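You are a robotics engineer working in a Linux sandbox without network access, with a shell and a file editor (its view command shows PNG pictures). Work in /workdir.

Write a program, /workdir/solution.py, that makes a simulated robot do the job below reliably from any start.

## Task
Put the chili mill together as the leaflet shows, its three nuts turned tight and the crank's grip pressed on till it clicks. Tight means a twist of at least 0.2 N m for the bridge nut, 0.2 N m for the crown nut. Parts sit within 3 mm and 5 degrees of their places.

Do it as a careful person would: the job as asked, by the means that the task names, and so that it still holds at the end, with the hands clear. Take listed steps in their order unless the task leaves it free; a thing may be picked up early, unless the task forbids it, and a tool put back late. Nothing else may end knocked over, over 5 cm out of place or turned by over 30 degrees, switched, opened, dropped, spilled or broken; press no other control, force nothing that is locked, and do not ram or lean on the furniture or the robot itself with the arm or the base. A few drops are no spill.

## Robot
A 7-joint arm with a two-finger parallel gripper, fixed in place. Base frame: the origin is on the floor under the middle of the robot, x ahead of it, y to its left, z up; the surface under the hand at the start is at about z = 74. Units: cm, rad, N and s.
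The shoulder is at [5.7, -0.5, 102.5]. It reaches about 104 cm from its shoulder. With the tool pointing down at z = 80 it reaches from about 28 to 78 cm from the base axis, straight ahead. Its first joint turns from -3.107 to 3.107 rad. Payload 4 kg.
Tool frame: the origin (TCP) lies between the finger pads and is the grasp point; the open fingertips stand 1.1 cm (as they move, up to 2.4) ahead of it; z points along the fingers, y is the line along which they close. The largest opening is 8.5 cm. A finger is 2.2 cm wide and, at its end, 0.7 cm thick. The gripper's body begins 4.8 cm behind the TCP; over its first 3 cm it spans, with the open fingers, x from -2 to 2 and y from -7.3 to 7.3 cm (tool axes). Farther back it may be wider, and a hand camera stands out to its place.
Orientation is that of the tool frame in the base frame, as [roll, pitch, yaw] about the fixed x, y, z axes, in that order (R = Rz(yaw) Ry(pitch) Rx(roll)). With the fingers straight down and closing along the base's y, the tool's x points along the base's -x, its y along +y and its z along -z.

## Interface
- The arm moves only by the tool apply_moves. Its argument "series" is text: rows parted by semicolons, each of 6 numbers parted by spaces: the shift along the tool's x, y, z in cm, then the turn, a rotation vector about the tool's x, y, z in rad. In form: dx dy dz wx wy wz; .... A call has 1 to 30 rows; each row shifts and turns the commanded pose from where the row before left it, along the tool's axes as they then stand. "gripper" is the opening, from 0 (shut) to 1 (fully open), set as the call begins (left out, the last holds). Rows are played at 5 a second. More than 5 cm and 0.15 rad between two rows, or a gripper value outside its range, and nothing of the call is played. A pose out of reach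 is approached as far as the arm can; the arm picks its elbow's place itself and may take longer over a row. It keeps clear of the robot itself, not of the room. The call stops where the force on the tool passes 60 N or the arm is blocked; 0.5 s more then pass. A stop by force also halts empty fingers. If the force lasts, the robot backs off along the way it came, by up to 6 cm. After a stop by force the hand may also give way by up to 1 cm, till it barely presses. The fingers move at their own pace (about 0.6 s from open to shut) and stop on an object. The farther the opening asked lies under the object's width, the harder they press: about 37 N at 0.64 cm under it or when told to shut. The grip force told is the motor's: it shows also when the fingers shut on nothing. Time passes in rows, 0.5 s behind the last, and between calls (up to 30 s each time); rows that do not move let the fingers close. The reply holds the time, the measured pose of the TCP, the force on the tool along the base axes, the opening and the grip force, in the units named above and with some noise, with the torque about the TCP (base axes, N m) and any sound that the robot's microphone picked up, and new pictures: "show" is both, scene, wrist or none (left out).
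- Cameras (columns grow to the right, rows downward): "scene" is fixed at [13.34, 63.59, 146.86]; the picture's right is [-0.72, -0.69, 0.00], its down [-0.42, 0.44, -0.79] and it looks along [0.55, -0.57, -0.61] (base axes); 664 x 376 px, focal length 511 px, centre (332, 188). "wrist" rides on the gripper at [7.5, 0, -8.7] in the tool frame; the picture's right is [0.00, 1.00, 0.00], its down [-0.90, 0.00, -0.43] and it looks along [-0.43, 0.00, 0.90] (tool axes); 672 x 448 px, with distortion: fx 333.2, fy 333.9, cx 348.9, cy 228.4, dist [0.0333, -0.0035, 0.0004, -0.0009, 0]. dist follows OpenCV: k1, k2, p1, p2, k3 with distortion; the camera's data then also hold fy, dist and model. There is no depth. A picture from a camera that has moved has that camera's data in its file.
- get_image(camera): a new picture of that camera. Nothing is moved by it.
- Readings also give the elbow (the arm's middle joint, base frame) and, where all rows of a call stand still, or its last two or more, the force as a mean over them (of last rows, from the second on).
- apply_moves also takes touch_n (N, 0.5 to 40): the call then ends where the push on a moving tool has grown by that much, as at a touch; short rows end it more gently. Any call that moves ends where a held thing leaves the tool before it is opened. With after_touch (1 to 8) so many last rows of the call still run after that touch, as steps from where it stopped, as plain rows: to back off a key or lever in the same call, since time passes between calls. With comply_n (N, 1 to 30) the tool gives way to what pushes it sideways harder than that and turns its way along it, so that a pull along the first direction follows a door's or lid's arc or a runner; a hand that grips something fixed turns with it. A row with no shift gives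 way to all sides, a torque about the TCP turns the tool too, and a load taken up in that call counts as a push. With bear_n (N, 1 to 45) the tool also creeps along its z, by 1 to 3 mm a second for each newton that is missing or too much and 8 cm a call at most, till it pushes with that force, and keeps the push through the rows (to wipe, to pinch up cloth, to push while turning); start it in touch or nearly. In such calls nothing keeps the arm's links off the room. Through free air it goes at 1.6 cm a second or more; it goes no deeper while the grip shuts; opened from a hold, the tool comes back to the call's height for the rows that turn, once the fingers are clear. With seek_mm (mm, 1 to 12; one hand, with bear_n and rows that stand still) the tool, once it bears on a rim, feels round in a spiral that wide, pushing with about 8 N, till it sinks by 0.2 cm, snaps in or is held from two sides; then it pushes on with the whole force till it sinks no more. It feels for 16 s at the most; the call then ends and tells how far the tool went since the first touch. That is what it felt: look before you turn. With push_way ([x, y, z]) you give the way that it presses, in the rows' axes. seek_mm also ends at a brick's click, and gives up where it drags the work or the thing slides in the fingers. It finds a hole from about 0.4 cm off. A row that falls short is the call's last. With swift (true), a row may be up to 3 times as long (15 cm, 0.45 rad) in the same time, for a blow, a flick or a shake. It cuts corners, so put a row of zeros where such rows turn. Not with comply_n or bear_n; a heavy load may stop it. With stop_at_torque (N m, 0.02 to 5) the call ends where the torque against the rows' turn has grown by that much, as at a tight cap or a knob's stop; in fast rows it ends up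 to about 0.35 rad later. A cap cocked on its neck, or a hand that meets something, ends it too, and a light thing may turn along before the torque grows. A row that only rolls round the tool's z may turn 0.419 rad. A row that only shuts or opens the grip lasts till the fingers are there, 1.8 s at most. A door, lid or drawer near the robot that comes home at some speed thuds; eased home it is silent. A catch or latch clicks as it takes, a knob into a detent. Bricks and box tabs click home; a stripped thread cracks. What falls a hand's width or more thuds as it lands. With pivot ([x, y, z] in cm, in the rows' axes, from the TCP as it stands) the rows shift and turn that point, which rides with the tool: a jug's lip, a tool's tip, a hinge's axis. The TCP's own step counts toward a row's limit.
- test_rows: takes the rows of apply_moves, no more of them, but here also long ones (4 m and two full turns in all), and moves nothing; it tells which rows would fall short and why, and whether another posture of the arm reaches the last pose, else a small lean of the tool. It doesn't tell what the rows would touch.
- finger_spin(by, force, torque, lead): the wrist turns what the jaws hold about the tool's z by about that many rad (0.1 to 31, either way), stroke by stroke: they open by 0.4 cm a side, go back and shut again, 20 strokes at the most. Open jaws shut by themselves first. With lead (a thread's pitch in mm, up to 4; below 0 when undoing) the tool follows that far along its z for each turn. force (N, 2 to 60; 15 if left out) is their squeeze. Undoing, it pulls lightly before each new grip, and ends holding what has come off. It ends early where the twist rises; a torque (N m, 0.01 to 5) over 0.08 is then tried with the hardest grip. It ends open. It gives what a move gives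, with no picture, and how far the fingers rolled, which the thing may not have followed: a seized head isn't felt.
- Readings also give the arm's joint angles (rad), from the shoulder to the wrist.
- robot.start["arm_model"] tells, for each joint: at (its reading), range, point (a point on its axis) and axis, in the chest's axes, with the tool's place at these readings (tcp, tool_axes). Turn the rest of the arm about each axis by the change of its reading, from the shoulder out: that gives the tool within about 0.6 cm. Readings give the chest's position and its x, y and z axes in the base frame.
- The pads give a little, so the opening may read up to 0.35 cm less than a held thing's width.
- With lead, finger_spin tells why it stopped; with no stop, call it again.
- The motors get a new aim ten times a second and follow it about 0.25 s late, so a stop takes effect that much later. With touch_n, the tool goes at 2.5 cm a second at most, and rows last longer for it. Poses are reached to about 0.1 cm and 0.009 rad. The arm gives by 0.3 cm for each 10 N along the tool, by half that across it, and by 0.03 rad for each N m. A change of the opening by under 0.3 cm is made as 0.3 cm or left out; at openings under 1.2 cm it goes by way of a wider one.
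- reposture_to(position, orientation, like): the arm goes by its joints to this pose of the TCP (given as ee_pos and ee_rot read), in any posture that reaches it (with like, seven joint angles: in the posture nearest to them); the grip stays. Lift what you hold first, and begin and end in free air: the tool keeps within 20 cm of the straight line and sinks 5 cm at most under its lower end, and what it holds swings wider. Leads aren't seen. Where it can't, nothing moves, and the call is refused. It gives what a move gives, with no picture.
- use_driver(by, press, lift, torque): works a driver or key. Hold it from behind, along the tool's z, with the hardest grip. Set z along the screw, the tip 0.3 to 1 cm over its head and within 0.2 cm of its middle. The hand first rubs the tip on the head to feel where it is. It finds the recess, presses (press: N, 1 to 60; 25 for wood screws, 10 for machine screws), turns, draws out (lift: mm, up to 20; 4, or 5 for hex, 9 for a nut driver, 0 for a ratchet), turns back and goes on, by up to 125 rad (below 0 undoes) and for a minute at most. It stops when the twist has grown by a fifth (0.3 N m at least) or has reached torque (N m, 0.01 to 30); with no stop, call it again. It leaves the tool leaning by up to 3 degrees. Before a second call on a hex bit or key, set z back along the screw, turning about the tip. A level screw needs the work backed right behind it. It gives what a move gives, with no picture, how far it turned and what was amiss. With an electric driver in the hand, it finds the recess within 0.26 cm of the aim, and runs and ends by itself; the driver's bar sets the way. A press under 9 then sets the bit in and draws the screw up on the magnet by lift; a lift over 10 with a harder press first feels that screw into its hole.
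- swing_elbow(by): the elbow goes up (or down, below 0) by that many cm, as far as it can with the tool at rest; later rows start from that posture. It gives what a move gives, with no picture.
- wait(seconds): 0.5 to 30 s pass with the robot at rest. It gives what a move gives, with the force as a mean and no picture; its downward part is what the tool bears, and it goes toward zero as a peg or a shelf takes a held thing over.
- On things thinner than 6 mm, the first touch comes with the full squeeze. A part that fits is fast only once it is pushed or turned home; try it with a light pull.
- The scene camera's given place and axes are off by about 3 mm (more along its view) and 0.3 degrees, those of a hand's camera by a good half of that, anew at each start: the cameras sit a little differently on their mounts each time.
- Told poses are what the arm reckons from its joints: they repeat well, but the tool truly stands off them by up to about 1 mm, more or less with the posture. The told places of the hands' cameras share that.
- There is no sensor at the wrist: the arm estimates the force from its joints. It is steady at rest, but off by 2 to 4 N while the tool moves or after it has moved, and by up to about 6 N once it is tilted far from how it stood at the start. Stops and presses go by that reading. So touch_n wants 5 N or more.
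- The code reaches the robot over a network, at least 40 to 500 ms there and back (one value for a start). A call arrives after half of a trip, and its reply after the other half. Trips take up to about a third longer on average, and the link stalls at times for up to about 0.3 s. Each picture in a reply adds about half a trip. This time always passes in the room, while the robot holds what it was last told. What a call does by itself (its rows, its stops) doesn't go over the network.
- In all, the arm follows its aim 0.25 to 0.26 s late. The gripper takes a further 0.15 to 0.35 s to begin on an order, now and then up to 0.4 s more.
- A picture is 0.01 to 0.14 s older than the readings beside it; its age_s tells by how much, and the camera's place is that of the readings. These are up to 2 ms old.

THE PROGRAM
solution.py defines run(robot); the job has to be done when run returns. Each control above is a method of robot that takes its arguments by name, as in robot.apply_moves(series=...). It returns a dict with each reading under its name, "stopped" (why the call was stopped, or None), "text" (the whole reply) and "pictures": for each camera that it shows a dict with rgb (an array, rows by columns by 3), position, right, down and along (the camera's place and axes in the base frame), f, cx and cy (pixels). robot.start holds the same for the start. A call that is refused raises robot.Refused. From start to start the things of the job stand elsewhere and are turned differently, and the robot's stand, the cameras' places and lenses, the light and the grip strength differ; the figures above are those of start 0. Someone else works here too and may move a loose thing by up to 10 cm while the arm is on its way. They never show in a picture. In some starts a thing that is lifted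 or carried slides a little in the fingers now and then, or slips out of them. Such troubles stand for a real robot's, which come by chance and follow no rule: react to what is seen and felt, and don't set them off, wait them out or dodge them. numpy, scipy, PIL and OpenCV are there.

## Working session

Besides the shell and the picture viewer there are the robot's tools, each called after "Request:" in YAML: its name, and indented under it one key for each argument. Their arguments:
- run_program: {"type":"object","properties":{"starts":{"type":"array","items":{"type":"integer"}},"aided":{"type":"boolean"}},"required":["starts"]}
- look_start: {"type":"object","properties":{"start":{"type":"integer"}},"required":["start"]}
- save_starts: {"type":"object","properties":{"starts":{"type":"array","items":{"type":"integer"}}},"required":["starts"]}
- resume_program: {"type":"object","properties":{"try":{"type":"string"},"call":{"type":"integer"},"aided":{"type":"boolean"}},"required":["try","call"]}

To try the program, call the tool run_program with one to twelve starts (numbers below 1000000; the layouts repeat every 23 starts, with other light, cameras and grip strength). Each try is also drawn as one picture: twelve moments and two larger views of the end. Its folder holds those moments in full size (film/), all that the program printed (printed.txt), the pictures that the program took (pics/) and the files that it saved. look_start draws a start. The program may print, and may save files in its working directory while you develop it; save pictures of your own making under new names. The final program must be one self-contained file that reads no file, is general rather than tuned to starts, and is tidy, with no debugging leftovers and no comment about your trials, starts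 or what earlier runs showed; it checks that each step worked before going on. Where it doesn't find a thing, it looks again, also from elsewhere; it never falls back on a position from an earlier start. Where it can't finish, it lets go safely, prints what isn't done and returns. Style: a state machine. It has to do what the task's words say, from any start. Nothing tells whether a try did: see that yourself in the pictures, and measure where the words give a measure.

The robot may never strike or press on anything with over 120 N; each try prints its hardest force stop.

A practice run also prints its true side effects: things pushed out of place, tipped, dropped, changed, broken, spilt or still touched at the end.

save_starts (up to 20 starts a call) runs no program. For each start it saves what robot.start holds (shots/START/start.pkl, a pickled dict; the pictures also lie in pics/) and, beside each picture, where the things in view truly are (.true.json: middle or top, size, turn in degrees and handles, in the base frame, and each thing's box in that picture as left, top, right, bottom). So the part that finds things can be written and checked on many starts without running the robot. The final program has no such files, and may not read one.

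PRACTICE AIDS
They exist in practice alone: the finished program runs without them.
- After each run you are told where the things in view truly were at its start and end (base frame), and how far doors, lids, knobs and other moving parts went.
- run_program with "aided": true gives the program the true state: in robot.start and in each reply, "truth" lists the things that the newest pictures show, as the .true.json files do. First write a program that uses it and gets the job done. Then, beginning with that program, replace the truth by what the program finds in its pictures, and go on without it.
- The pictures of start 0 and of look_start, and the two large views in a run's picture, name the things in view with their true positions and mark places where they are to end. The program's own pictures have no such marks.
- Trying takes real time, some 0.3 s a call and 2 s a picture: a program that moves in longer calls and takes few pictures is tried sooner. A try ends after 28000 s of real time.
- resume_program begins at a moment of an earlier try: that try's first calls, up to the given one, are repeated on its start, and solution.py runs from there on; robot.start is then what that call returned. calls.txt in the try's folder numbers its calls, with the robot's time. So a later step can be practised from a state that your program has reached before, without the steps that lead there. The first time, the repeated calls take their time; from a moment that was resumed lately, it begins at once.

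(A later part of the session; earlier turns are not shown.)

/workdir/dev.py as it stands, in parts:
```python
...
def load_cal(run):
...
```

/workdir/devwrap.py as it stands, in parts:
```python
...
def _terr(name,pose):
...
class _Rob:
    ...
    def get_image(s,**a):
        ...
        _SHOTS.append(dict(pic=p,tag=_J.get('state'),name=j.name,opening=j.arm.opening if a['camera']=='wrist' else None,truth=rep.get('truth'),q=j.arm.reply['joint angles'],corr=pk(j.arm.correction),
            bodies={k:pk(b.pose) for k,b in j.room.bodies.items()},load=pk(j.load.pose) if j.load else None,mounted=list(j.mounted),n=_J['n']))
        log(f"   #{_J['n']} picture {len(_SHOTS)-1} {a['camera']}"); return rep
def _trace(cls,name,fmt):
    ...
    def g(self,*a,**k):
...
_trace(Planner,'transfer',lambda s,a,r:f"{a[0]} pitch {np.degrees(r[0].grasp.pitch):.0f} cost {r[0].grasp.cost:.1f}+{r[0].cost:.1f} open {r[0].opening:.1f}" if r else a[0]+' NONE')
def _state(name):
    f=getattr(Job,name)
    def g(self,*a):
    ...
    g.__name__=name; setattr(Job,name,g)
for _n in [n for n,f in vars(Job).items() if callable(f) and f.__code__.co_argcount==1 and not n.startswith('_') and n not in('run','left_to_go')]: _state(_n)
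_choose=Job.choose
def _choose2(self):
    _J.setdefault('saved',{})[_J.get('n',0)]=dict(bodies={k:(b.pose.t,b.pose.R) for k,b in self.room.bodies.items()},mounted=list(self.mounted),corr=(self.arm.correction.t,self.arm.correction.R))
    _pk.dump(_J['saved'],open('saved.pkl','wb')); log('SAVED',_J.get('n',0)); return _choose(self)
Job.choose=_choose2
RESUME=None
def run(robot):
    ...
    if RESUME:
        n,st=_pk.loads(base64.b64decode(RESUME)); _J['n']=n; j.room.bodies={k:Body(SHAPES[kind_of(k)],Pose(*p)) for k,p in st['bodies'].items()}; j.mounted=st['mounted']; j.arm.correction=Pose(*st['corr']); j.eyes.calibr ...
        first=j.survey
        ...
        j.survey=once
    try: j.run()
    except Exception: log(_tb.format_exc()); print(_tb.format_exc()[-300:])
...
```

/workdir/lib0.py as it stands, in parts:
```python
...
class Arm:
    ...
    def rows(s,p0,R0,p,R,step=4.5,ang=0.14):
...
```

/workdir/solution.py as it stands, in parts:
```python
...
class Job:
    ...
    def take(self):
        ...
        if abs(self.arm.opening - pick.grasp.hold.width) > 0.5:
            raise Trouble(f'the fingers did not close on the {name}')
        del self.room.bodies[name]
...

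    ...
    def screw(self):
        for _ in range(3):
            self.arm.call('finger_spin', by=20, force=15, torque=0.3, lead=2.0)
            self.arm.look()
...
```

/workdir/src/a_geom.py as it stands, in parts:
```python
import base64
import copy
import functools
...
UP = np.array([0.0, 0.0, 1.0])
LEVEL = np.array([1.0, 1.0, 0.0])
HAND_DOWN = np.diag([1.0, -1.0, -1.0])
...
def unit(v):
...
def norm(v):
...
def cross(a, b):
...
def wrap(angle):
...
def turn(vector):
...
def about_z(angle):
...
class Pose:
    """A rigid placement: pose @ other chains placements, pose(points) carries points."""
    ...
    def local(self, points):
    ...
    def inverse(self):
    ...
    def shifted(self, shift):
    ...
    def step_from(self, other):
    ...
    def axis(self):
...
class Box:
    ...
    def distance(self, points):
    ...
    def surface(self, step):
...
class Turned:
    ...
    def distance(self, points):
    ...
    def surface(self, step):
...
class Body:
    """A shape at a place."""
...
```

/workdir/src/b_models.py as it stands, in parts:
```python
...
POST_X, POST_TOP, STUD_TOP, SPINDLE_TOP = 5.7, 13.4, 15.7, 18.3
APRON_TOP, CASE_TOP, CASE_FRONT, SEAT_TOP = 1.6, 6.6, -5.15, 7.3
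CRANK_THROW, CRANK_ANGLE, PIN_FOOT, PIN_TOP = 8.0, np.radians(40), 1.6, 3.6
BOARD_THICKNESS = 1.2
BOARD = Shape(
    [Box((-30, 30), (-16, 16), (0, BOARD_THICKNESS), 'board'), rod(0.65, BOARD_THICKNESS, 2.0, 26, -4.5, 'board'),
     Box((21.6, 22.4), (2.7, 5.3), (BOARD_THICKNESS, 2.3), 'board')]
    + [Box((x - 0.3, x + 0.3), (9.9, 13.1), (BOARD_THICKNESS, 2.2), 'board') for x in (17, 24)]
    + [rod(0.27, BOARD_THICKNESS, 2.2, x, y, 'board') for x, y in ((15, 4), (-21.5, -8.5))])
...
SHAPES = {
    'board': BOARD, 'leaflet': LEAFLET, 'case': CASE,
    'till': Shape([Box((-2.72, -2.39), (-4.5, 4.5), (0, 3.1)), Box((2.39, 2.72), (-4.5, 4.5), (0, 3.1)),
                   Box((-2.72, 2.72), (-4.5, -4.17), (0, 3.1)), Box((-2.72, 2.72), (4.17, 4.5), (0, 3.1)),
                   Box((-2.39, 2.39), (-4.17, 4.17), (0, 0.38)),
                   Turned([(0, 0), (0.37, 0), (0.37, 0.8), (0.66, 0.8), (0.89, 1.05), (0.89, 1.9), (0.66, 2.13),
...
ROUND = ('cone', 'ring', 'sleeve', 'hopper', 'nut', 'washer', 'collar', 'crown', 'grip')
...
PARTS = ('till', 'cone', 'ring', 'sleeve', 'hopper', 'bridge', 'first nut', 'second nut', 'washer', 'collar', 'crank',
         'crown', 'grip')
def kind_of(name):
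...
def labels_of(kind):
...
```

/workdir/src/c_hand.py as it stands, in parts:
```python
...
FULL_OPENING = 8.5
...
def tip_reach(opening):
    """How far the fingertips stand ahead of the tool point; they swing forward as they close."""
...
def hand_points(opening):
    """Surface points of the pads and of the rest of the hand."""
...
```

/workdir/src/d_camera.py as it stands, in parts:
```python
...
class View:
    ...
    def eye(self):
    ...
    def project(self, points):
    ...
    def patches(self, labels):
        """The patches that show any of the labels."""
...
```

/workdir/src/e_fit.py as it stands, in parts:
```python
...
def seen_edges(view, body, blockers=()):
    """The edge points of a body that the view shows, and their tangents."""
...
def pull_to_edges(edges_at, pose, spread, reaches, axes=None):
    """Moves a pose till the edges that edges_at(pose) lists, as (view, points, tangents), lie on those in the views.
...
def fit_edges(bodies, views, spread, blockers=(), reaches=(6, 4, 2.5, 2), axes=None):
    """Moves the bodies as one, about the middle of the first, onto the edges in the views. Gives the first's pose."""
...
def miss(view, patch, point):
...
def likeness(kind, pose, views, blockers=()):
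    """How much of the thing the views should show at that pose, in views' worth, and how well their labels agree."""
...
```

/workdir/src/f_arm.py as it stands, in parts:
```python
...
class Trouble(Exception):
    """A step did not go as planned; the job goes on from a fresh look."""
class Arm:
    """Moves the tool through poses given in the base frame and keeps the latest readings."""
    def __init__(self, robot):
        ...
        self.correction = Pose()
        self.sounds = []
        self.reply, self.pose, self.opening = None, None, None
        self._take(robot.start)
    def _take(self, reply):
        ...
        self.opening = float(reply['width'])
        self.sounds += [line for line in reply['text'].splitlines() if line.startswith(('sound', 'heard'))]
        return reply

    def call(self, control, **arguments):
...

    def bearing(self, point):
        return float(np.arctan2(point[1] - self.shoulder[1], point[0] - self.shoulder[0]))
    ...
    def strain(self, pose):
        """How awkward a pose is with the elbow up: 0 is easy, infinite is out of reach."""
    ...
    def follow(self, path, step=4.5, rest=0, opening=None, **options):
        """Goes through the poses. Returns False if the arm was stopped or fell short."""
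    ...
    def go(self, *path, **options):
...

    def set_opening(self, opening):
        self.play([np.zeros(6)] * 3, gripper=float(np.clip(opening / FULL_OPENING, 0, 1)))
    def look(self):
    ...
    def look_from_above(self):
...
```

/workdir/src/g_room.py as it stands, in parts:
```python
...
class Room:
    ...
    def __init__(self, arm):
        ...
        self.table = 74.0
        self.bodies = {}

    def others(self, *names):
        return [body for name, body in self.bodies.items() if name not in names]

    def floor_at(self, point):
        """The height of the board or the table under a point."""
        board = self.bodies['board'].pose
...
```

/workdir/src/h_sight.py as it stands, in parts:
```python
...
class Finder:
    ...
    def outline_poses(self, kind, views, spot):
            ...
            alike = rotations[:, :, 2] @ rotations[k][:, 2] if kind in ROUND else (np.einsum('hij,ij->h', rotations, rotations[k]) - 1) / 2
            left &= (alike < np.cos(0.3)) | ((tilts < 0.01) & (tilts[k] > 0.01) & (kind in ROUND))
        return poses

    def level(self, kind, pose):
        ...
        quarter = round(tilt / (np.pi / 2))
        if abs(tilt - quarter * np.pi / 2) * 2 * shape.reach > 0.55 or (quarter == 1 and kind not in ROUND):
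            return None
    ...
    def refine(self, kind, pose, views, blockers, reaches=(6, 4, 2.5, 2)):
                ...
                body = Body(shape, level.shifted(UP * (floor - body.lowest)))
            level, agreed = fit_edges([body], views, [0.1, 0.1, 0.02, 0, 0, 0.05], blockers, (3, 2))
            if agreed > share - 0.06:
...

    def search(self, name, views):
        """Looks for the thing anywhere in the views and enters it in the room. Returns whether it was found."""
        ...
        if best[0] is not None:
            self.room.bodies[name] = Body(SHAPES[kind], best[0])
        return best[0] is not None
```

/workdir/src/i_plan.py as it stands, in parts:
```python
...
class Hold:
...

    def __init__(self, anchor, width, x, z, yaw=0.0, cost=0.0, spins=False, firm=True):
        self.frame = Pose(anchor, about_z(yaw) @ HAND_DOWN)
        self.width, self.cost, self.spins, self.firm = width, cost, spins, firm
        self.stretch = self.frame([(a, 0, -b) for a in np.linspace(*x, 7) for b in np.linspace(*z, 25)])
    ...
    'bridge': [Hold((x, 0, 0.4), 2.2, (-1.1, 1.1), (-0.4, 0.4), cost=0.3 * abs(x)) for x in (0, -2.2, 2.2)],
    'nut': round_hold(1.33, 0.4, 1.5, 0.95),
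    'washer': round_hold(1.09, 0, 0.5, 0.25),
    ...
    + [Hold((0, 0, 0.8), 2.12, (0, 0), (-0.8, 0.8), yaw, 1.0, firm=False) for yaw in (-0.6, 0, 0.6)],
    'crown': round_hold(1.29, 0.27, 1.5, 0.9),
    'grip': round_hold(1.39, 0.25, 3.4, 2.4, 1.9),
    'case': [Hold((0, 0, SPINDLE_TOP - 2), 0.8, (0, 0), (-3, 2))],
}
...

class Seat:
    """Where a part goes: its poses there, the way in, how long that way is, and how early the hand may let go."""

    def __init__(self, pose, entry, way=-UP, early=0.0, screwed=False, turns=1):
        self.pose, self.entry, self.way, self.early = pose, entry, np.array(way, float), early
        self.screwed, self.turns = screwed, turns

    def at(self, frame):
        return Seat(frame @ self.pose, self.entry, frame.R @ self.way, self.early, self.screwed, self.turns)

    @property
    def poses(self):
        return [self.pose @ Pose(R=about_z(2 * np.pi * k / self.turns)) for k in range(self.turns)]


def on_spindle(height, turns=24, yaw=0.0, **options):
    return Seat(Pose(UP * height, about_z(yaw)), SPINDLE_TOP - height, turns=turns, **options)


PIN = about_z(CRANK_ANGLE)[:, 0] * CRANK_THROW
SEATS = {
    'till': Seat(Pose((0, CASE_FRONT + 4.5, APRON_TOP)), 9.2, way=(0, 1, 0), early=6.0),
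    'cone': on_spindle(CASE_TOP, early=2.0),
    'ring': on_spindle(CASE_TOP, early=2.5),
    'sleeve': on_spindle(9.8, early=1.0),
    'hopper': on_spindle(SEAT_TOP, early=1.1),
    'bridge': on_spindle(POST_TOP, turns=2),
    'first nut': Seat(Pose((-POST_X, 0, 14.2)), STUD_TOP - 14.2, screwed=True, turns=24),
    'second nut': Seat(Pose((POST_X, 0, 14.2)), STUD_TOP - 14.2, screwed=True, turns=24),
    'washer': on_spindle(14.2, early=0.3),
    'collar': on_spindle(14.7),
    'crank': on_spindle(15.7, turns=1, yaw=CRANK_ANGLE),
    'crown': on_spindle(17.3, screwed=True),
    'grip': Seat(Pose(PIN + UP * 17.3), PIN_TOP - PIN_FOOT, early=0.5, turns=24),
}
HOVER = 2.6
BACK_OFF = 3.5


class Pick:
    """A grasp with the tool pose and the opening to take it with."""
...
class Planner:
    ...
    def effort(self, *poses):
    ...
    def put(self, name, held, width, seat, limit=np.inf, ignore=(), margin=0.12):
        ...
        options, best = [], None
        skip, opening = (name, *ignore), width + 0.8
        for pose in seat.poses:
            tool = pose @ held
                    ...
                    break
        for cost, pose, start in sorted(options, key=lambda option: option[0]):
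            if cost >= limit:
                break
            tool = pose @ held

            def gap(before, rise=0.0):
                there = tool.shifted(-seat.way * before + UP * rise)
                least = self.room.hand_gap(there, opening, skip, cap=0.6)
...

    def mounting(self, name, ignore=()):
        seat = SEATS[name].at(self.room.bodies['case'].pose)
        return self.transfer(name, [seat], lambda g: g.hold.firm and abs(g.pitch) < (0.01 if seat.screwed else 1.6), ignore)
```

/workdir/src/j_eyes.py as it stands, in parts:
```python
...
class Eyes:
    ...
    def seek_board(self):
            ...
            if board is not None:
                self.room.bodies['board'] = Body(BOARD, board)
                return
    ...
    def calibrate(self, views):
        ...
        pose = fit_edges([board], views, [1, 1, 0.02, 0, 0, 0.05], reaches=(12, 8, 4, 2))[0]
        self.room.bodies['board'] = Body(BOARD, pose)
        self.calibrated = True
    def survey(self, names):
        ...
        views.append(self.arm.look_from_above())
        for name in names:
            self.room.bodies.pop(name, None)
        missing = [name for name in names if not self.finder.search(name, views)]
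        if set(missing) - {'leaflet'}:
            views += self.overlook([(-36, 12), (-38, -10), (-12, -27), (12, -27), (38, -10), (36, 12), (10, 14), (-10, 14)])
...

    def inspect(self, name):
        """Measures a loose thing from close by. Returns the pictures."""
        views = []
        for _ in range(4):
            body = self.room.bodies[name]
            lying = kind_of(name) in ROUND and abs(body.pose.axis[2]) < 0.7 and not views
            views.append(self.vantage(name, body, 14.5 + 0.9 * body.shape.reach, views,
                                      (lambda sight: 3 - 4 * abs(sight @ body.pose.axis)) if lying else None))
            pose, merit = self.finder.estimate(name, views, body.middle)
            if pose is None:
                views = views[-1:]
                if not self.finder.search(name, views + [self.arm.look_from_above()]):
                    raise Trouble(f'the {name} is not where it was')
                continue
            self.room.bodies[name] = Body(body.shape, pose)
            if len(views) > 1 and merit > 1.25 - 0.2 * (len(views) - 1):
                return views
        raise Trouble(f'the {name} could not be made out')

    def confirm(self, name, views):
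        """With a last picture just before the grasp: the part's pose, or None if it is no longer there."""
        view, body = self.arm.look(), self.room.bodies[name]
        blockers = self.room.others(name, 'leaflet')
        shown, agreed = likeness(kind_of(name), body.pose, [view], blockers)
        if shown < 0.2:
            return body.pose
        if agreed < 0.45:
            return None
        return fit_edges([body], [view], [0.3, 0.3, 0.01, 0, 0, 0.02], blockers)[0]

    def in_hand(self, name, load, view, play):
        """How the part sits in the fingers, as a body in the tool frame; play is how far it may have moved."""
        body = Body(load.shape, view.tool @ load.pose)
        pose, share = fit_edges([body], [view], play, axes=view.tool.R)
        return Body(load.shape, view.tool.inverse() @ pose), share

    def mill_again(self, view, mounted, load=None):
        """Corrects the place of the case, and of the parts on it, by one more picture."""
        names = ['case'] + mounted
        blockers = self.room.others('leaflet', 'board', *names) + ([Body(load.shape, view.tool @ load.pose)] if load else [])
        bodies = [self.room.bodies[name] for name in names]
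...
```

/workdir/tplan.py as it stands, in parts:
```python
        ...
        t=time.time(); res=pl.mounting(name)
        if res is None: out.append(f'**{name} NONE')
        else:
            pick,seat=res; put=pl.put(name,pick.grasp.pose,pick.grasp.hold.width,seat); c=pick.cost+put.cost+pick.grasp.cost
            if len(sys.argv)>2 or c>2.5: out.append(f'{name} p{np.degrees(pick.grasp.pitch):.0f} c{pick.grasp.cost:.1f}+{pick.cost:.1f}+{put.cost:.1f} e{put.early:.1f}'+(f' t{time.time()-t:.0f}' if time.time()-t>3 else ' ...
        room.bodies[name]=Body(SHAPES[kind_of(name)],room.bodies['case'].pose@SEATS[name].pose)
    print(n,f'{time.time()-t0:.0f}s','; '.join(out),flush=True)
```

```bash
cd /workdir
python - <<'E'
p='src/i_plan.py'; s=open(p).read()
a=s.index("class Seat:"); b=s.index("class Pick:")
s=s[:a]+'''class Seat:
    """Where a part goes: the poses it may have there, the way in and its length, and how early the hand may let go."""

    def __init__(self, poses, entry=0.0, way=-UP, early=0.0, thread=0.0):
        self.poses, self.entry, self.way, self.early, self.thread = poses, entry, np.array(way, float), early, thread

    def at(self, frame):
        return Seat([frame @ pose for pose in self.poses], self.entry, frame.R @ self.way, self.early, self.thread)


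def turned(point, count=24, yaw=0.0):
    return [Pose(point, about_z(yaw + 2 * np.pi * k / count)) for k in range(count)]


def on_spindle(height, count=24, yaw=0.0, **options):
    return Seat(turned(UP * height, count, yaw), SPINDLE_TOP - height, **options)


SEATS = {
    'till': Seat([Pose((0, CASE_FRONT + 4.6, APRON_TOP + 0.15))], 9.3, way=(0, 1, 0), early=6.0),
    'cone': on_spindle(CASE_TOP, early=2.0),
    'ring': on_spindle(CASE_TOP, early=2.5),
    'sleeve': on_spindle(9.8, early=1.0),
    'hopper': on_spindle(SEAT_TOP, early=1.1),
    'bridge': on_spindle(POST_TOP, 2),
    'first nut': Seat(turned((-POST_X, 0, 14.2)), STUD_TOP - 14.2, thread=0.65),
    'second nut': Seat(turned((POST_X, 0, 14.2)), STUD_TOP - 14.2, thread=0.65),
    'washer': on_spindle(14.2, early=0.3),
    'collar': on_spindle(14.7),
    'crank': on_spindle(15.7, 1, CRANK_ANGLE),
    'crown': on_spindle(17.3, thread=0.75),
    'grip': Seat(turned((CRANK_THROW, 0, PIN_FOOT)), PIN_TOP - PIN_FOOT, early=0.5),
}
HOVER = 2.6
BACK_OFF = 3.5


'''+s[b:]
s=s.replace("'nut': round_hold(1.33, 0.4, 1.5, 0.95)","'nut': round_hold(1.33, 0.4, 1.5, 1.1)").replace("'crown': round_hold(1.29, 0.27, 1.5, 0.9)","'crown': round_hold(1.29, 0.27, 1.5, 1.1)")
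s=s.replace("def __init__(self, anchor, width, x, z, yaw=0.0, cost=0.0, spins=False, firm=True):","def __init__(self, anchor, width, x, z, yaw=0.0, cost=0.0, firm=True):").replace("self.width, self.cost, self.spins, self.firm = width, cost, spins, firm","self.width, self.cost, self.firm = width, cost, firm")
s=s.replace("'case': [Hold((0, 0, SPINDLE_TOP - 2), 0.8, (0, 0), (-3, 2))],","'case': [Hold((0, 0, SPINDLE_TOP - 2.5), 0.8, (0, 0), (-3, 2.5), yaw, 0.6 * abs(yaw)) for yaw in (-0.8, -0.4, 0, 0.4, 0.8)],")
s=s.replace('''        for cost, pose, start in sorted(options, key=lambda option: option[0]):
            if cost >= limit:
                break
            tool = pose @ held
''','''        for cost, pose, start in sorted(options, key=lambda option: option[0]):
            if cost >= limit:
                break
            if self.room.gap(surface, pose.shifted(-seat.way * start), (*skip, 'case', 'board'), 0.4) < 0.3:
                continue
            tool = pose @ held
''').replace("        skip, opening = (name, *ignore), width + 0.8\n","        skip, opening, surface = (name, *ignore), width + LET_GO, SHAPES[kind_of(name)].surface()\n").replace("BACK_OFF = 3.5\n","BACK_OFF = 3.5\nLET_GO = 0.8\n")
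a=s.index("    def mounting(self")
s=s[:a]+'''    def mounting(self, name, ignore=()):
        seat = self.room.seat_of(name)
        return self.transfer(name, [seat], lambda g: g.hold.firm and abs(g.pitch) < (0.01 if seat.thread else 1.6), ignore)

    def free_spots(self, name):
        """A few places on the board, in easy reach, with room round them for a thing and the hand."""
        board, shape = self.room.bodies['board'].pose, SHAPES[kind_of(name)]
        radius = float(np.hypot(*(shape.corners - shape.middle)[:, :2].T).max())
        room = BOARD.half[:2] - radius - 1.5
        points = board([(x, y, BOARD_THICKNESS) for x in np.linspace(-room[0], room[0], 25)
                        for y in np.linspace(-room[1], room[1], 13)])
        clear = np.min([solid.distance(board.local(points + UP)) + 2 for solid in BOARD.solids[1:]]
                       + [body.shape.distance(body.pose.local(points + UP * height))
                          for body in self.room.others(name, 'board') for height in (0.5, 3, 7)], axis=0) - radius
        stretch = np.abs(np.linalg.norm((points - self.arm.shoulder) * LEVEL, axis=1) - 52)
        merit = np.minimum(clear, 8) - 0.35 * np.maximum(stretch - 5, 0)
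        if name != 'case':
            lane = self.room.bodies['case'].pose((0, -15, 0))
            merit -= np.maximum(0, 9 + radius - np.linalg.norm(points - lane, axis=1))
        spots = []
        for k in np.argsort(-merit):
            if clear[k] > 2.3 and len(spots) < 3 and all(norm(points[k] - spot) > 7 for spot in spots):
                spots.append(points[k])
        return spots

    def resting_places(self, name, rotation):
        """Seats on free spots for a part that stands with that rotation, in any heading."""
        shape = SHAPES[kind_of(name)]
        foot = rotation @ shape.middle * LEVEL + UP * (shape.corners @ rotation[2]).min()
        return [Seat([pose @ Pose(-foot, rotation) for pose in turned(spot, 16)], early=0.3) for spot in self.free_spots(name)]

    def shifting(self, name, ignore=()):
        """How to set a part down upright on a free spot or, where that is too far a turn, on its side."""
        plan = self.transfer(name, self.resting_places(name, np.eye(3)), lambda g: abs(g.pitch) < 1.6, ignore)
        if plan is None and kind_of(name) in ROUND:
            seats = [seat for side in (1, -1) for seat in self.resting_places(name, turn([0, side * np.pi / 2, 0]))]
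            plan = self.transfer(name, seats, lambda g: abs(g.pitch) > 1.5, ignore)
        return plan

    def in_the_way(self, name, loose):
        """The loose things that keep the part from being mounted or shifted, the nearest first."""
        bodies, seat = self.room.bodies, self.room.seat_of(name)
        places = bodies[name].middle, seat.poses[0].t - seat.way * (seat.entry + 4)
        near = sorted((other for other in loose if other != name and other in bodies),
                      key=lambda other: min(norm(bodies[other].middle - p) for p in places) - bodies[other].shape.reach)
        for ignore in [(other,) for other in near[:3]] + [tuple(near[:4])]:
            if self.mounting(name, ignore) or self.shifting(name, ignore):
                return ignore
        return ()

    def poke(self, name, point, way, run_up):
        """The pose in which the shut fingers touch the point of a thing, after a free run-up along the way."""
        upright, heading = way[2] < -0.5, np.arctan2(way[1], way[0])
        outward = unit((point - self.arm.shoulder) * LEVEL)
        pads, best = hand_points(0.0)[0], (np.inf, None)
        for lean, pose in itertools.product((0, 0.15, 0.3, 0.5, 0.7), turned(point, 12 if upright else 4, heading)):
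            tool = Pose(point, turn(lean * cross(outward, UP)) @ pose.R @ HAND_DOWN)
            tip = pads[pads[:, 2] > tip_reach(0) - 1.0] @ tool.R.T
            front = tip[tip @ way > (tip @ way).max() - 0.1].mean(0)
            tool = tool.shifted(-front)
            cost = self.effort(tool, tool.shifted(-run_up * way + 3 * UP)) + 2 * lean + 0.5 * abs(tool.R[:, 1] @ way)
            if cost < best[0]:
                gap = min(self.room.hand_gap(tool.shifted(-way * d), 0.0, (name,), cap=0.6) for d in np.linspace(0, run_up, 5))
                best = min(best, (cost + 2 * (0.6 - gap) if gap > 0.1 else np.inf, tool), key=lambda b: b[0])
        if best[1] is None:
            raise Trouble(f'the fingers cannot get at the {name}')
        return best[1]
'''
open(p,'w').write(s)

p='src/g_room.py'; s=open(p).read()
s=s.replace('''    def floor_at(self, point):''','''    def seat_of(self, name):
        return SEATS[name].at(self.bodies['crank' if name == 'grip' else 'case'].pose)

    def place(self, name, pose):
        self.bodies[name] = Body(SHAPES[kind_of(name)], pose)

    def place_mill(self, pose):
        """Enters a new pose for the case; the parts on it go along."""
        change = pose @ self.bodies['case'].pose.inverse()
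        for name in ['case'] + self.mounted:
            self.place(name, change @ self.bodies[name].pose)

    def floor_at(self, point):''')
s=s.replace("        self.bodies = {}\n","        self.bodies = {}\n        self.mounted = []\n\n    @property\n    def loose(self):\n        return [name for name in PARTS if name not in self.mounted]\n")
s+='''
    def back_off(self, distance=4.0):
        """Draws the empty hand away from what it is at, the way that leaves the most room."""
        tool = self.arm.pose
        ways = [-tool.axis, UP, unit(UP - tool.axis), unit(UP + unit((self.arm.shoulder - tool.t) * LEVEL))]

        def room_along(way):
            poses = [tool.shifted(way * distance * share) for share in (0.15, 0.4, 0.7, 1)]
            gaps = [self.hand_gap(pose, self.arm.opening, cap=1.0) for pose in poses]
            return min(gaps) + 0.05 * sum(gaps) - 2 * (not np.isfinite(self.arm.strain(poses[-1])))

        self.arm.follow([tool.shifted(distance * max(ways, key=room_along))], step=1.0, rest=1)
'''
open(p,'w').write(s)

p='src/h_sight.py'; s=open(p).read()
s=s.replace("* 2 * shape.reach > 0.55 or","* 2 * shape.reach > 1.0 or")
s=s.replace('''            level, agreed = fit_edges([body], views, [0.1, 0.1, 0.02, 0, 0, 0.05], blockers, (3, 2))''','''            lift = 0.03 if abs(body.lowest - floor) < 0.01 else 0.1
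            level, agreed = fit_edges([body], views, [0.1, 0.1, lift, 0, 0, 0.05], blockers, (4, 2.5, 2))''')
s=s.replace('''            left &= (alike < np.cos(0.3)) | ((tilts < 0.01) & (tilts[k] > 0.01) & (kind in ROUND))
        return poses''','''            left &= alike < np.cos(0.3)
        if kind in ROUND and all(pose.axis[2] < 0.9999 for pose, _ in poses):
            poses.append((Pose(origins[0], rotations[0]), costs[0]))
        return poses''')
s=s.replace('''            self.room.bodies[name] = Body(SHAPES[kind], best[0])''','''            self.room.place(name, best[0])''')
s=s.replace('''        self.room.bodies.pop(name, None)
        twins = [body for other, body in self.room.bodies.items() if kind_of(other) == kind]
        best = (None, 0.45)''','''        twins = [body for other, body in self.room.bodies.items() if kind_of(other) == kind and other != name]
        best = (None, least)''').replace("def search(self, name, views):","def search(self, name, views, least=0.45):")
open(p,'w').write(s)

p='src/f_arm.py'; s=open(p).read()
a=s.index("    @property\n    def force"); b=s.index("    def bearing")
s=s[:a]+s[b:]
s=s.replace("        self.sounds = []\n","").replace("        self.sounds += [line for line in reply['text'].splitlines() if line.startswith(('sound', 'heard'))]\n","")
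s=s.replace('''    def set_opening(''','''    def settle(self, pose):
        """Takes out what the arm's friction has left between the tool and the pose."""
        for _ in range(2):
            if norm(pose.t - self.pose.t) > 0.05:
                self.go(pose, rest=1)

    def bear(self, way, force, rows, **options):
        """Pushes along the way with that force, through the rows."""
        return self.play(rows, bear_n=force, push_way=(way @ self.pose.R).tolist(), **options)

    def set_opening(''')
open(p,'w').write(s)

p='src/j_eyes.py'; s=open(p).read()
s=s.replace("self.room.bodies['board'] = Body(BOARD, board)","self.room.place('board', board)").replace("self.room.bodies['board'] = Body(BOARD, pose)","self.room.place('board', pose)")
s=s.replace('''        for name in names:
            self.room.bodies.pop(name, None)
        missing''','''        for name in set(names) - {'case'}:
            self.room.bodies.pop(name, None)
        missing''')
a=s.index("    def inspect(self")
s=s[:a]+'''    def inspect(self, name):
        """Measures a loose thing from close by."""
        views = []
        for _ in range(5):
            body = self.room.bodies[name]
            lying = kind_of(name) in ROUND and abs(body.pose.axis[2]) < 0.7 and len(views) != 1
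            views.append(self.vantage(name, body, 14.5 + 0.9 * body.shape.reach, views,
                                      (lambda sight: 3 - 4 * abs(sight @ body.pose.axis)) if lying else None))
            if self.has_left(name, views[-1]):
                views = views[-1:]
                if not (self.finder.search(name, views, 0.8) or self.finder.search(name, [self.arm.look_from_above()])):
                    raise Trouble(f'the {name} is not where it was')
                continue
            pose, merit = self.finder.estimate(name, views, body.middle)
            if pose is not None:
                self.room.place(name, pose)
                if len(views) > 1 and merit > 1.2 - 0.15 * (len(views) - 1):
                    self.notice_changes(views[-1], name)
                    return
        raise Trouble(f'the {name} could not be made out')

    def has_left(self, name, view):
        """Whether the view shows the place of a thing, but not the thing."""
        shown, agreed = likeness(kind_of(name), self.room.bodies[name].pose, [view], self.room.others(name))
        return shown > 0.35 and agreed < 0.3

    def notice_changes(self, view, *skip):
        """Enters loose things that the view shows at new places. Returns whether there were any."""
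        changed = False
        for name in self.room.loose:
            if name in skip or name not in self.room.bodies:
                continue
            kind, body = kind_of(name), self.room.bodies[name]
            known = [b for other, b in self.room.bodies.items() if kind_of(other) == kind]
            strays = [p for p in view.patches(labels_of(kind))
                      if p.area > 150 and all(miss(view, p, b.middle) > 0.6 * b.shape.reach + 0.8 for b in known)]
            shown, agreed = likeness(kind, body.pose, [view], self.room.others(name))
            if strays and (agreed < 0.3 or shown < 0.1) and (kind != 'nut' or shown > 0.35):
                changed |= self.finder.search(name, [view], 1.1)
        return changed

    def confirm(self, name):
        """With a last picture just before the grasp: the part's pose, or None if things have been moved."""
        view, body = self.arm.look(), self.room.bodies[name]
        blockers = self.room.others(name, 'leaflet')
        if self.notice_changes(view, name):
            return None
        shown, agreed = likeness(kind_of(name), body.pose, [view], blockers)
        if shown < 0.2:
            return body.pose
        pose, share = fit_edges([body], [view], [0.3, 0.3, 0.01, 0, 0, 0.02], blockers, (10, 6, 3, 2))
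        return pose if share > 0.2 and likeness(kind_of(name), pose, [view], blockers)[1] > 0.4 else None

    def in_hand(self, name, load, view):
        """How the part sits in the fingers, as a body in the tool frame, and the share of edges that bear that out."""
        def fit(start, play, reaches):
            pose, share = fit_edges([Body(load.shape, view.tool @ start)], [view], play, (), reaches, view.tool.R)
            return Body(load.shape, view.tool.inverse() @ pose), share

        firm = fit(load.pose, [0.15, 0.03, 0.01, 0.003, 0.003, 0.003], (5, 3, 2))
        starts = [Pose(UP * (tip_reach(self.arm.opening) - 0.7)) @ Pose((x, 0, z), turn([0, pitch, 0]))
                  @ Pose(-UP * (tip_reach(self.arm.opening) - 0.7)) @ load.pose
                  for x, z, pitch in ((0, 0, 0), (0, 0.4, 0), (0, 0.9, 0), (0.5, 0, 0), (0, 0, 0.2), (0, 0, -0.2))]
        slid = max((fit(start, [0.3, 0.03, 0.3, 0.01, 0.15, 0.01], (8, 5, 3, 2, 2)) for start in starts), key=lambda f: f[1])
        return slid if slid[1] > firm[1] + 0.1 else firm

    def mill_again(self, view, load=None):
        """Corrects the place of the case, and of the parts on it, by one more picture. Returns whether it is there."""
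        names = ['case'] + [name for name in self.room.mounted if name in ('hopper', 'bridge')]
        blockers = self.room.others('leaflet', 'board', *names) + ([Body(load.shape, view.tool @ load.pose)] if load else [])
        pose, share = fit_edges([self.room.bodies[name] for name in names], [view], [0.15, 0.15, 0.005, 0, 0, 0.01],
                                blockers, (8, 5, 3, 2))
        if share > 0.25:
            self.room.place_mill(pose)
        return share > 0.25

    def crank_angle(self, view):
        """Measures how the crank stands on the spindle: its angle past the leaflet's, counter-clockwise."""
        self.mill_again(view)
        home, blockers = self.room.seat_of('crank').poses[0], self.room.others('crank', 'leaflet', 'board')

        def edges_at(pose):
            return [(view, *seen_edges(view, Body(SHAPES['crank'], pose), blockers))]

        fits = [pull_to_edges(edges_at, home @ Pose(R=about_z(angle)), [0.03, 0.03, 0.05, 0.01, 0.02, 0.1], (6, 3, 2), home.R)
                for angle in np.radians([0, -3, 3, -6, 6, -10, 10, -15, 15, -22, 22])]
        pose = max(fits, key=lambda f: f[1] + likeness('crank', f[0], [view], blockers)[1])[0]
        self.room.place('crank', pose)
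        return wrap(pose.yaw - home.yaw)

    def off_seat(self, name, view):
        """Measures a part that has been put in its seat: how far it stands out, in cm; None if it is not seen there."""
        seat, blockers = self.room.seat_of(name), self.room.others(name, 'leaflet', 'board')
        body = self.room.bodies[name]
        home = min(seat.poses, key=lambda pose: norm(pose.step_from(body.pose)[3:]))
        play = [0.06 + 0.3 * abs(w) for w in seat.way] + [0.02, 0.02, 0.02]
        fits = []
        for before in (0, 0.4, 0.9, 1.5, 2.3):
            pose, share = fit_edges([Body(body.shape, home.shifted(-seat.way * before))], [view], play, blockers, (5, 3, 2))
            fits.append((share + 0.5 * likeness(kind_of(name), pose, [view], blockers)[1] + 0.05 * (before == 0), pose))
        merit, pose = max(fits, key=lambda f: f[0])
        if merit < 0.4:
            return None
        self.room.place(name, pose)
        return float((home.t - pose.t) @ seat.way)
'''
open(p,'w').write(s)
E
cat > src/k_job.py <<'E'


# ---------------------------------------------------------------- the job

SQUEEZE = 0.8
TOUCH = 6.0
STILL = [np.zeros(6)]
THREAD_PITCH = 1.25
SNUG, TIGHT = 0.07, 0.3
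MOST_TROUBLES = 25


class Job:
    """The state machine: each state is a method that does one step, checks it and returns the next state."""

    def __init__(self, robot):
        self.arm = Arm(robot)
        self.room = Room(self.arm)
        self.eyes, self.planner = Eyes(self.room), Planner(self.room)
        self.tries = collections.Counter()
        self.name = self.pick = self.seat = self.put = self.load = None
        self.mounting = False

    def run(self):
        state = self.survey
        while state:
            try:
                state = state()
            except Trouble as trouble:
                print(f'{state.__name__}: {trouble}')
                if state in (self.give_up, self.finish):
                    return
                state = self.recover if self.may_try('job', MOST_TROUBLES) else self.give_up

    def may_try(self, what, times):
        self.tries[what] += 1
        return self.tries[what] <= times

    # ---- finding out what to do

    def survey(self):
        first = 'case' not in self.room.bodies
        self.eyes.survey(['leaflet', 'case'] * first + self.room.loose)
        if 'case' not in self.room.bodies:
            raise Trouble('the case is not in sight')
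        return self.locate_case

    def locate_case(self):
        before = self.room.bodies['case'].pose
        self.eyes.inspect('case')
        pose = self.room.bodies['case'].pose
        self.room.place('case', before)
        self.room.place_mill(pose)
        return self.choose

    def choose(self):
        if not self.room.loose:
            return self.finish
        self.name = self.room.loose[0]
        if self.name not in self.room.bodies:
            raise Trouble(f'the {self.name} is not in sight')
        return self.plan_mounting

    def plan_mounting(self):
        name = self.name
        self.eyes.inspect(name)
        self.mounting = True
        if plan := self.planner.mounting(name):
            self.pick, self.seat = plan
            return self.take
        self.mounting = False
        if self.may_try(('shift', name), 4) and (plan := self.planner.shifting(name)):
            self.pick, self.seat = plan
            return self.take
        for other in self.planner.in_the_way(name, self.room.loose):
            self.eyes.inspect(other)
            if plan := self.planner.shifting(other):
                self.name, (self.pick, self.seat) = other, plan
                return self.take
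        raise Trouble(f'there is no way to mount the {name}')

    # ---- moving a part

    @property
    def width(self):
        return self.pick.grasp.hold.width

    def holds_it(self):
        return -0.35 < self.arm.opening - self.width < 0.4

    def tool_before(self, distance):
        """The tool's pose with the held part that far before its seat."""
        return self.put.pose.shifted(-self.seat.way * distance) @ self.load.pose.inverse()

    def left_to_go(self):
        return float((self.put.pose.t - (self.arm.pose @ self.load.pose).t) @ self.seat.way)

    def take(self):
        name, pick = self.name, self.pick
        self.room.travel(pick.tool.shifted(-BACK_OFF * pick.tool.axis), pick.opening)
        body = self.room.bodies[name]
        pose = self.eyes.confirm(name)
        if pose is None:
            if not self.may_try(('confirm', name), 6):
                raise Trouble(f'the {name} is not where it was measured')
            return self.choose
        tool = pose @ body.pose.inverse() @ pick.tool
        self.arm.go(tool.shifted(-2.5 * tool.axis), tool, step=0.5, touch_n=10)
        self.arm.settle(tool)
        self.arm.set_opening(self.width - SQUEEZE)
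        if not self.holds_it():
            raise Trouble(f'the fingers did not close on the {name}')
        del self.room.bodies[name]
        off = self.arm.pose.local(tool.t) * (1, 0, 1)
        self.load = self.eyes.in_hand(name, Body(body.shape, Pose(off) @ pick.grasp.pose.inverse()), self.arm.look())[0]
        return self.lift

    def lift(self):
        """Raises the held part off the table, or off the rod that it is on."""
        part, case = Body(self.load.shape, self.arm.pose @ self.load.pose), self.room.bodies['case']
        on_rod = self.name != 'till' and part.lowest > case.lowest + 4 and norm((part.middle - case.pose.t) * LEVEL) < 10
        rise = max(3.0, case.highest + 1.5 - part.lowest) if on_rod else 3.0
        self.arm.go(self.arm.pose.shifted(rise * UP), step=0.8)
        return self.carry

    def carry(self):
        puts = (self.planner.put(self.name, self.load.pose.inverse(), self.width, self.seat, margin=m) for m in (0.1, -0.05))
        self.put = next(filter(None, puts), None)
        if self.put is None:
            raise Trouble(f'the {self.name} cannot be put down as it is held')
        self.room.travel(self.tool_before(self.put.start), self.width, load=self.load)
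        return self.align

    def align(self):
        """Measures the held part and the mill in one picture."""
        view, before = self.arm.look(), self.load
        if not self.holds_it():
            raise Trouble(f'the {self.name} has slipped out')
        self.load = self.eyes.in_hand(self.name, self.load, view)[0]
        if self.mounting:
            if not self.eyes.mill_again(view, self.load):
                raise Trouble('the mill is not where it was')
            self.seat = self.room.seat_of(self.name)
            self.put.pose = min(self.seat.poses, key=lambda pose: norm(pose.step_from(self.put.pose)[3:]))
        change = self.load.pose.step_from(before.pose)
        if (norm(change[:3]) > 0.4 or norm(change[3:]) > 0.05) and self.may_try(('slide', self.name), 4):
            return self.carry
        return self.insert

    def feed(self):
        """Moves the part along its way in, slowly where it may meet something, till it is there or touches."""
        entry, end = self.seat.entry, self.put.early or -0.3
        for goal, step in ((entry - 0.8, 0.1), (end + 0.8, 0.4), (end, 0.1)):
            if end <= goal < self.left_to_go() - 0.05:
                if not self.arm.follow([self.tool_before(goal)], step=step, touch_n=TOUCH):
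                    break
        if not self.holds_it():
            raise Trouble(f'the {self.name} has slipped out')
        return self.left_to_go() < max(self.put.early, self.seat.thread) + 0.35

    def feel_in(self):
        """Feels round for the hole. Returns whether the part went in."""
        reply = self.arm.bear(self.seat.way, 8, STILL * 10, seek_mm=5)
        if not self.holds_it():
            raise Trouble(f'the {self.name} has slipped out')
        return 'sank' in reply['text'] or self.left_to_go() < self.seat.entry - 0.8

    def insert(self):
        start = self.tool_before(self.seat.entry + 0.6)
        self.arm.go(start, step=1.0, rest=1)
        self.arm.settle(start)
        home = self.feed()
        if not self.mounting or (home and not self.seat.thread):
            return self.release
        if self.name != 'till' and self.feel_in():
            if not self.seat.thread and self.left_to_go() > self.put.early + 0.35:
                self.feel_in()
            return self.screw if self.seat.thread else self.release
        self.arm.go(self.tool_before(self.put.start), step=0.8, rest=1)
        if not self.may_try(('insert', self.name), 2):
            self.tries['insert', self.name] = 0
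            raise Trouble(f'the {self.name} does not go in')
        return self.align

    def let_go(self, pose):
        self.arm.set_opening(self.width + LET_GO)
        self.room.place(self.name, pose)
        self.load = None
        self.room.back_off()

    def release(self):
        self.let_go(self.arm.pose @ self.load.pose if self.name == 'till' else self.put.pose)
        if not self.mounting:
            return self.choose
        return {'till': self.push_till, 'grip': self.press_grip}.get(self.name, self.verify)

    # ---- making parts fast

    def spin(self, torque):
        """Turns the nut between the fingers clockwise till it takes that torque."""
        for _ in range(5):
            reply = self.arm.call('finger_spin', by=20, force=15, torque=torque, lead=THREAD_PITCH)
            if 'rose to the torque' in reply['text']:
                return
        raise Trouble(f'the {self.name} does not get tight')

    def screw(self):
        self.room.place(self.name, self.put.pose)
        self.load = None
        self.spin(SNUG if self.name == 'crown' else TIGHT)
        self.room.back_off()
        return self.square_crank if self.name == 'crown' else self.verify

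    def close_round(self, point, width, heading=None):
        """Brings the open fingers, plumb, round a point of the mill."""
        headings = turned(point, 12) if heading is None else turned(point, 2, heading)
        tool = min((pose @ Pose(UP * (tip_reach(width) - 0.7), HAND_DOWN) for pose in headings), key=self.arm.strain)
        self.room.travel(tool.shifted(BACK_OFF * UP), width + 3)
        self.arm.go(tool, step=0.5, touch_n=10)
        self.arm.settle(tool)

    def square_crank(self):
        """Turns the crank, still only lightly clamped, to the leaflet's angle."""
        for _ in range(3):
            angle = self.eyes.crank_angle(self.eyes.vantage('crank', self.room.bodies['crank'], 19, []))
            if abs(angle - np.radians(0.5)) < np.radians(1.0):
                break
            home = self.room.seat_of('crank').poses[0] @ Pose(R=about_z(np.radians(0.5)))
            tool = home @ Pose((CRANK_THROW, 0, PIN_FOOT + 0.6 + tip_reach(0.6)), HAND_DOWN)
            tool = min((tool, tool @ Pose(R=about_z(np.pi))), key=self.arm.strain)
            self.room.travel(tool.shifted(BACK_OFF * UP), min(FULL_OPENING, 2.4 + 2 * CRANK_THROW * abs(angle)))
            self.arm.go(tool, step=0.5, touch_n=10)
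            self.arm.settle(tool)
            self.arm.set_opening(0.3)
            self.arm.set_opening(2.0)
            self.room.place('crank', home)
            self.room.back_off()
        return self.tighten_crown

    def tighten_crown(self):
        crown = self.room.seat_of('crown').poses[0]
        self.close_round(crown((0, 0, 1.1)), self.width)
        self.spin(TIGHT)
        self.room.back_off()
        self.eyes.crank_angle(self.eyes.vantage('crank', self.room.bodies['crank'], 19, []))
        return self.verify

    def push_till(self):
        """Pushes the till the rest of its way by the knob."""
        seat = self.room.seat_of('till')
        out = float((seat.poses[0].t - self.room.bodies['till'].pose.t) @ seat.way)
        tool = self.planner.poke('till', seat.poses[0]((0, -6.63, 1.57)), seat.way, out + 0.8)
        start = tool.shifted(-seat.way * (out + 0.8))
        self.room.travel(start.shifted(4 * UP), 0.0)
        self.arm.go(start, step=0.8, touch_n=10)
        if self.arm.follow([tool.shifted(-0.6 * seat.way)], step=0.4, touch_n=8):
            self.arm.follow([tool], step=0.1, touch_n=TOUCH)
        self.room.place('till', seat.poses[0].shifted(self.arm.pose.t - tool.t))
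        self.arm.go(self.arm.pose.shifted(-seat.way), self.arm.pose.shifted(4 * UP - seat.way), step=1.0)
        return self.verify

    def press_grip(self):
        """Presses the grip down on its pin, harder and harder, till it clicks."""
        top = self.room.bodies['grip'].pose((0, 0, 2 * SHAPES['grip'].half[2]))
        tool = self.planner.poke('grip', top, -UP, 3.0)
        self.room.travel(tool.shifted(3 * UP), 0.0)
        heard = self.arm.reply['text'] if not self.arm.follow([tool.shifted(-0.3 * UP)], step=0.15, touch_n=TOUCH) else ''
        for force in (15, 25, 35, 45):
            if 'snap' not in heard:
                heard = self.arm.bear(-UP, force, STILL * 8)['text']
        self.arm.go(self.arm.pose.shifted(4 * UP), step=1.0)
        if 'snap' not in heard:
            raise Trouble('the grip did not click')
        return self.verify

    # ---- checking

    def verify(self):
        """Looks whether the part sits in its seat."""
        name, views = self.name, []
        for _ in range(2):
            body = self.room.bodies[name]
            views.append(self.eyes.vantage(name, body, 15 + 0.9 * body.shape.reach, views))
            self.eyes.mill_again(views[-1])
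            off = self.eyes.off_seat(name, views[-1])
            if off is not None and off < 0.28:
                self.room.mounted.append(name)
                return self.choose
        if name == 'till' and off is not None and self.may_try('push', 3):
            return self.push_till
        raise Trouble(f'the {name} is not in its seat')

    def recover(self):
        """Gets the hand free, with what it holds set down, and looks at everything anew."""
        if self.load and self.holds_it() and self.may_try(('rescue', self.name), 3):
            return self.set_aside
        self.load = None
        self.arm.set_opening(self.arm.opening + 1.2)
        self.room.back_off()
        return self.survey

    def set_aside(self):
        """Finds a place to set the held part down."""
        self.mounting = False
        turns = [np.eye(3)] + [turn([0, side * np.pi / 2, 0]) for side in (1, -1) if kind_of(self.name) in ROUND]
        for seat in (seat for rotation in turns for seat in self.planner.resting_places(self.name, rotation)):
            if self.planner.put(self.name, self.load.pose.inverse(), self.width, seat):
                self.seat = seat
                return self.lift
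        raise Trouble(f'there is no place to set the {self.name} down')

    def give_up(self):
        print('not done:', ', '.join(self.room.loose))
        if self.load and self.holds_it():
            self.arm.follow([self.arm.pose.shifted(-30 * UP)], step=0.4, touch_n=TOUCH)
        self.arm.set_opening(self.arm.opening + 1.2)
        return self.finish

    def finish(self):
        self.room.back_off(6.0)
        if not self.room.loose:
            print('the mill is put together')


def run(robot):
    Job(robot).run()
E
sed -i 's/^import copy$/import collections\nimport copy/' src/a_geom.py
python - <<'E'
p='/workdir/devwrap.py'; s=open(p).read()
s=s.replace("mounted=list(j.mounted)","mounted=list(j.room.mounted)").replace("mounted=list(self.mounted)","mounted=list(self.room.mounted)").replace("j.mounted=st","j.room.mounted=st")
s=s.replace("not in('run','left_to_go')","not in('run','left_to_go','holds_it','feed','feel_in')")
s=s.replace('''def _state(name):''','''_trace(Eyes,'off_seat',lambda s,a,r:f"{a[0]} {r if r is None else round(r,2)} {_terr(a[0],s.room.bodies[a[0]].pose)}")
_trace(Eyes,'crank_angle',lambda s,a,r:f"{np.degrees(r):.1f} true {[t['yaw'] for t in _J.get('truth') or [] if t['name'] in('mill crank','mill case')]}")
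def _state(name):''')
s=s.replace('''    try: j.run()''','''    if QUICK:
        spin=Job.spin
        def quick(self,torque):
            if self.name=='crown': return spin(self,torque)
            self.arm.call('finger_spin',by=5,force=15,torque=torque,lead=THREAD_PITCH)
        Job.spin=quick; off=Eyes.off_seat; Eyes.off_seat=lambda s,n,v: (lambda r: r if r is None or 'nut' not in n else r-0.6)(off(s,n,v))
    try: j.run()''').replace("RESUME=None","RESUME=None; QUICK=False")
open(p,'w').write(s)
p='/workdir/tplan.py'; s=open(p).read()
s=s.replace("room.bodies[name]=Body(SHAPES[kind_of(name)],room.bodies['case'].pose@SEATS[name].pose)","room.place(name,room.seat_of(name).poses[0]); room.mounted.append(name)")
s=s.replace("if res is None: out.append(f'**{name} NONE')","if res is None:\n            sh=pl.shifting(name); out.append(f'**{name} NONE shift {sh and (round(np.degrees(sh[0].grasp.pitch)),sh[1].poses[0].t.round(),sh[1].poses[0].axis.round())}'+('' if sh else f' way {pl.in_the_way(name,room.loose)}'))")
open(p,'w').write(s)
E
export OPENBLAS_NUM_THREADS=1; (python tplan.py "[3,5,8,12,2,6]" > tp_a.log 2>&1 &); python tplan.py "[0,4,14,15,20,21,17,13]" 2>&1 | tail -12; sleep 10; cat tp_a.log
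```

```text
0 14s grip p40 c0.6+2.8+0.3 e0.0
4 14s grip p-56 c0.9+0.6+1.9 e0.0
14 13s grip p90 c1.5+0.0+1.9 e0.0
15 11s sleeve p-70 c1.2+0.7+3.5 e0.0; grip p70 c1.2+0.8+1.2 e0.0
20 12s bridge p32 c0.6+1.7+0.4 e0.0; grip p70 c1.1+1.8+1.3 e0.0
21 14s till p0 c0.0+0.3+2.5 e4.8; crank p0 c0.5+1.8+1.1 e0.0
17 17s crank p8 c0.3+4.3+0.0 e0.0; grip p70 c1.5+1.4+1.2 e0.0
13 17s **till NONE shift None way ('crown',); grip p70 c1.2+2.5+1.2 e0.0
3 21s **crank NONE shift None way (); grip p56 c1.1+0.8+0.8 e0.0
5 23s **till NONE shift None way (); **first nut NONE shift (0, array([54., 38., 75.]), array([0., 0., 1.])); **washer NONE shift (0, array([56., 24., 75.]), array([0., 0., 1.])); **crown NONE shift (0, array([49., 36., 75.]), array([0., 0., 1.]))
8 15s bridge p32 c0.6+1.7+0.4 e0.0; **second nut NONE shift (-48, array([ 48., -25.,  75.]), array([0., 0., 1.])); **crown NONE shift (16, array([ 40., -33.,  75.]), array([0., 0., 1.]))
12 17s **till NONE shift (0, array([57.,  2., 75.]), array([0., 0., 1.])); **crown NONE shift (145, array([ 50., -34.,  76.]), array([1., 0., 0.]))
2 16s till p16 c0.4+2.0+0.6 e5.4; grip p90 c1.4+0.0+2.1 e0.0
6 16s **till NONE shift (0, array([69., 12., 75.]), array([0., 0., 1.])); grip p-56 c0.9+1.0+2.3 e0.0
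```

```bash
cd /workdir; export OPENBLAS_NUM_THREADS=1; cat > t4.py <<'E'
from tplan import *
ims=[]
for n in (3,5):
    room=world(n); a=room.arm
    for k in ('crank','case','board'):
        p=room.bodies[k].pose; print(n,k,p.t,round(np.degrees(p.yaw)),p.axis,'r',norm((p.t-a.shoulder)*LEVEL).__round__(1),'bearing',round(np.degrees(a.bearing(p.t))))
    T,vs=load_cal(RUNS[n]); b=room.bodies['crank' if n==3 else 'case']
    v=min(vs[:6],key=lambda v:norm(v.project(b.middle)-v.centre)); ims.append(v.rgb[...,::-1])
room=world(5); print([ (k,norm((room.seat_of(k).poses[0].t-room.arm.shoulder)*LEVEL).__round__(1)) for k in ('first nut','second nut','crown','till')])
cv2.imwrite('v/a.png',np.hstack(ims))
E
python t4.py
```

```text
3 crank [ 77.304 -34.43   74.016] -99 [0.07  0.006 0.998] r 79.2 bearing -26
3 case [62.488 -8.716 75.115] 6 [0. 0. 1.] r 57.2 bearing -9
3 board [ 60.2 -10.8  74. ] -90 [0. 0. 1.] r 55.3 bearing -11
5 crank [ 63.357 -10.819  74.136] 166 [-0.115  0.027  0.993] r 58.4 bearing -11
5 case [74.492 19.075 74.972] 180 [ 0.043 -0.003  0.999] r 71.1 bearing 16
5 board [60.2 24.2 74. ] -90 [0. 0. 1.] r 59.4 bearing 24
[('first nut', 77.2), ('second nut', 66.2), ('crown', 71.8), ('till', 71.3)]
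```

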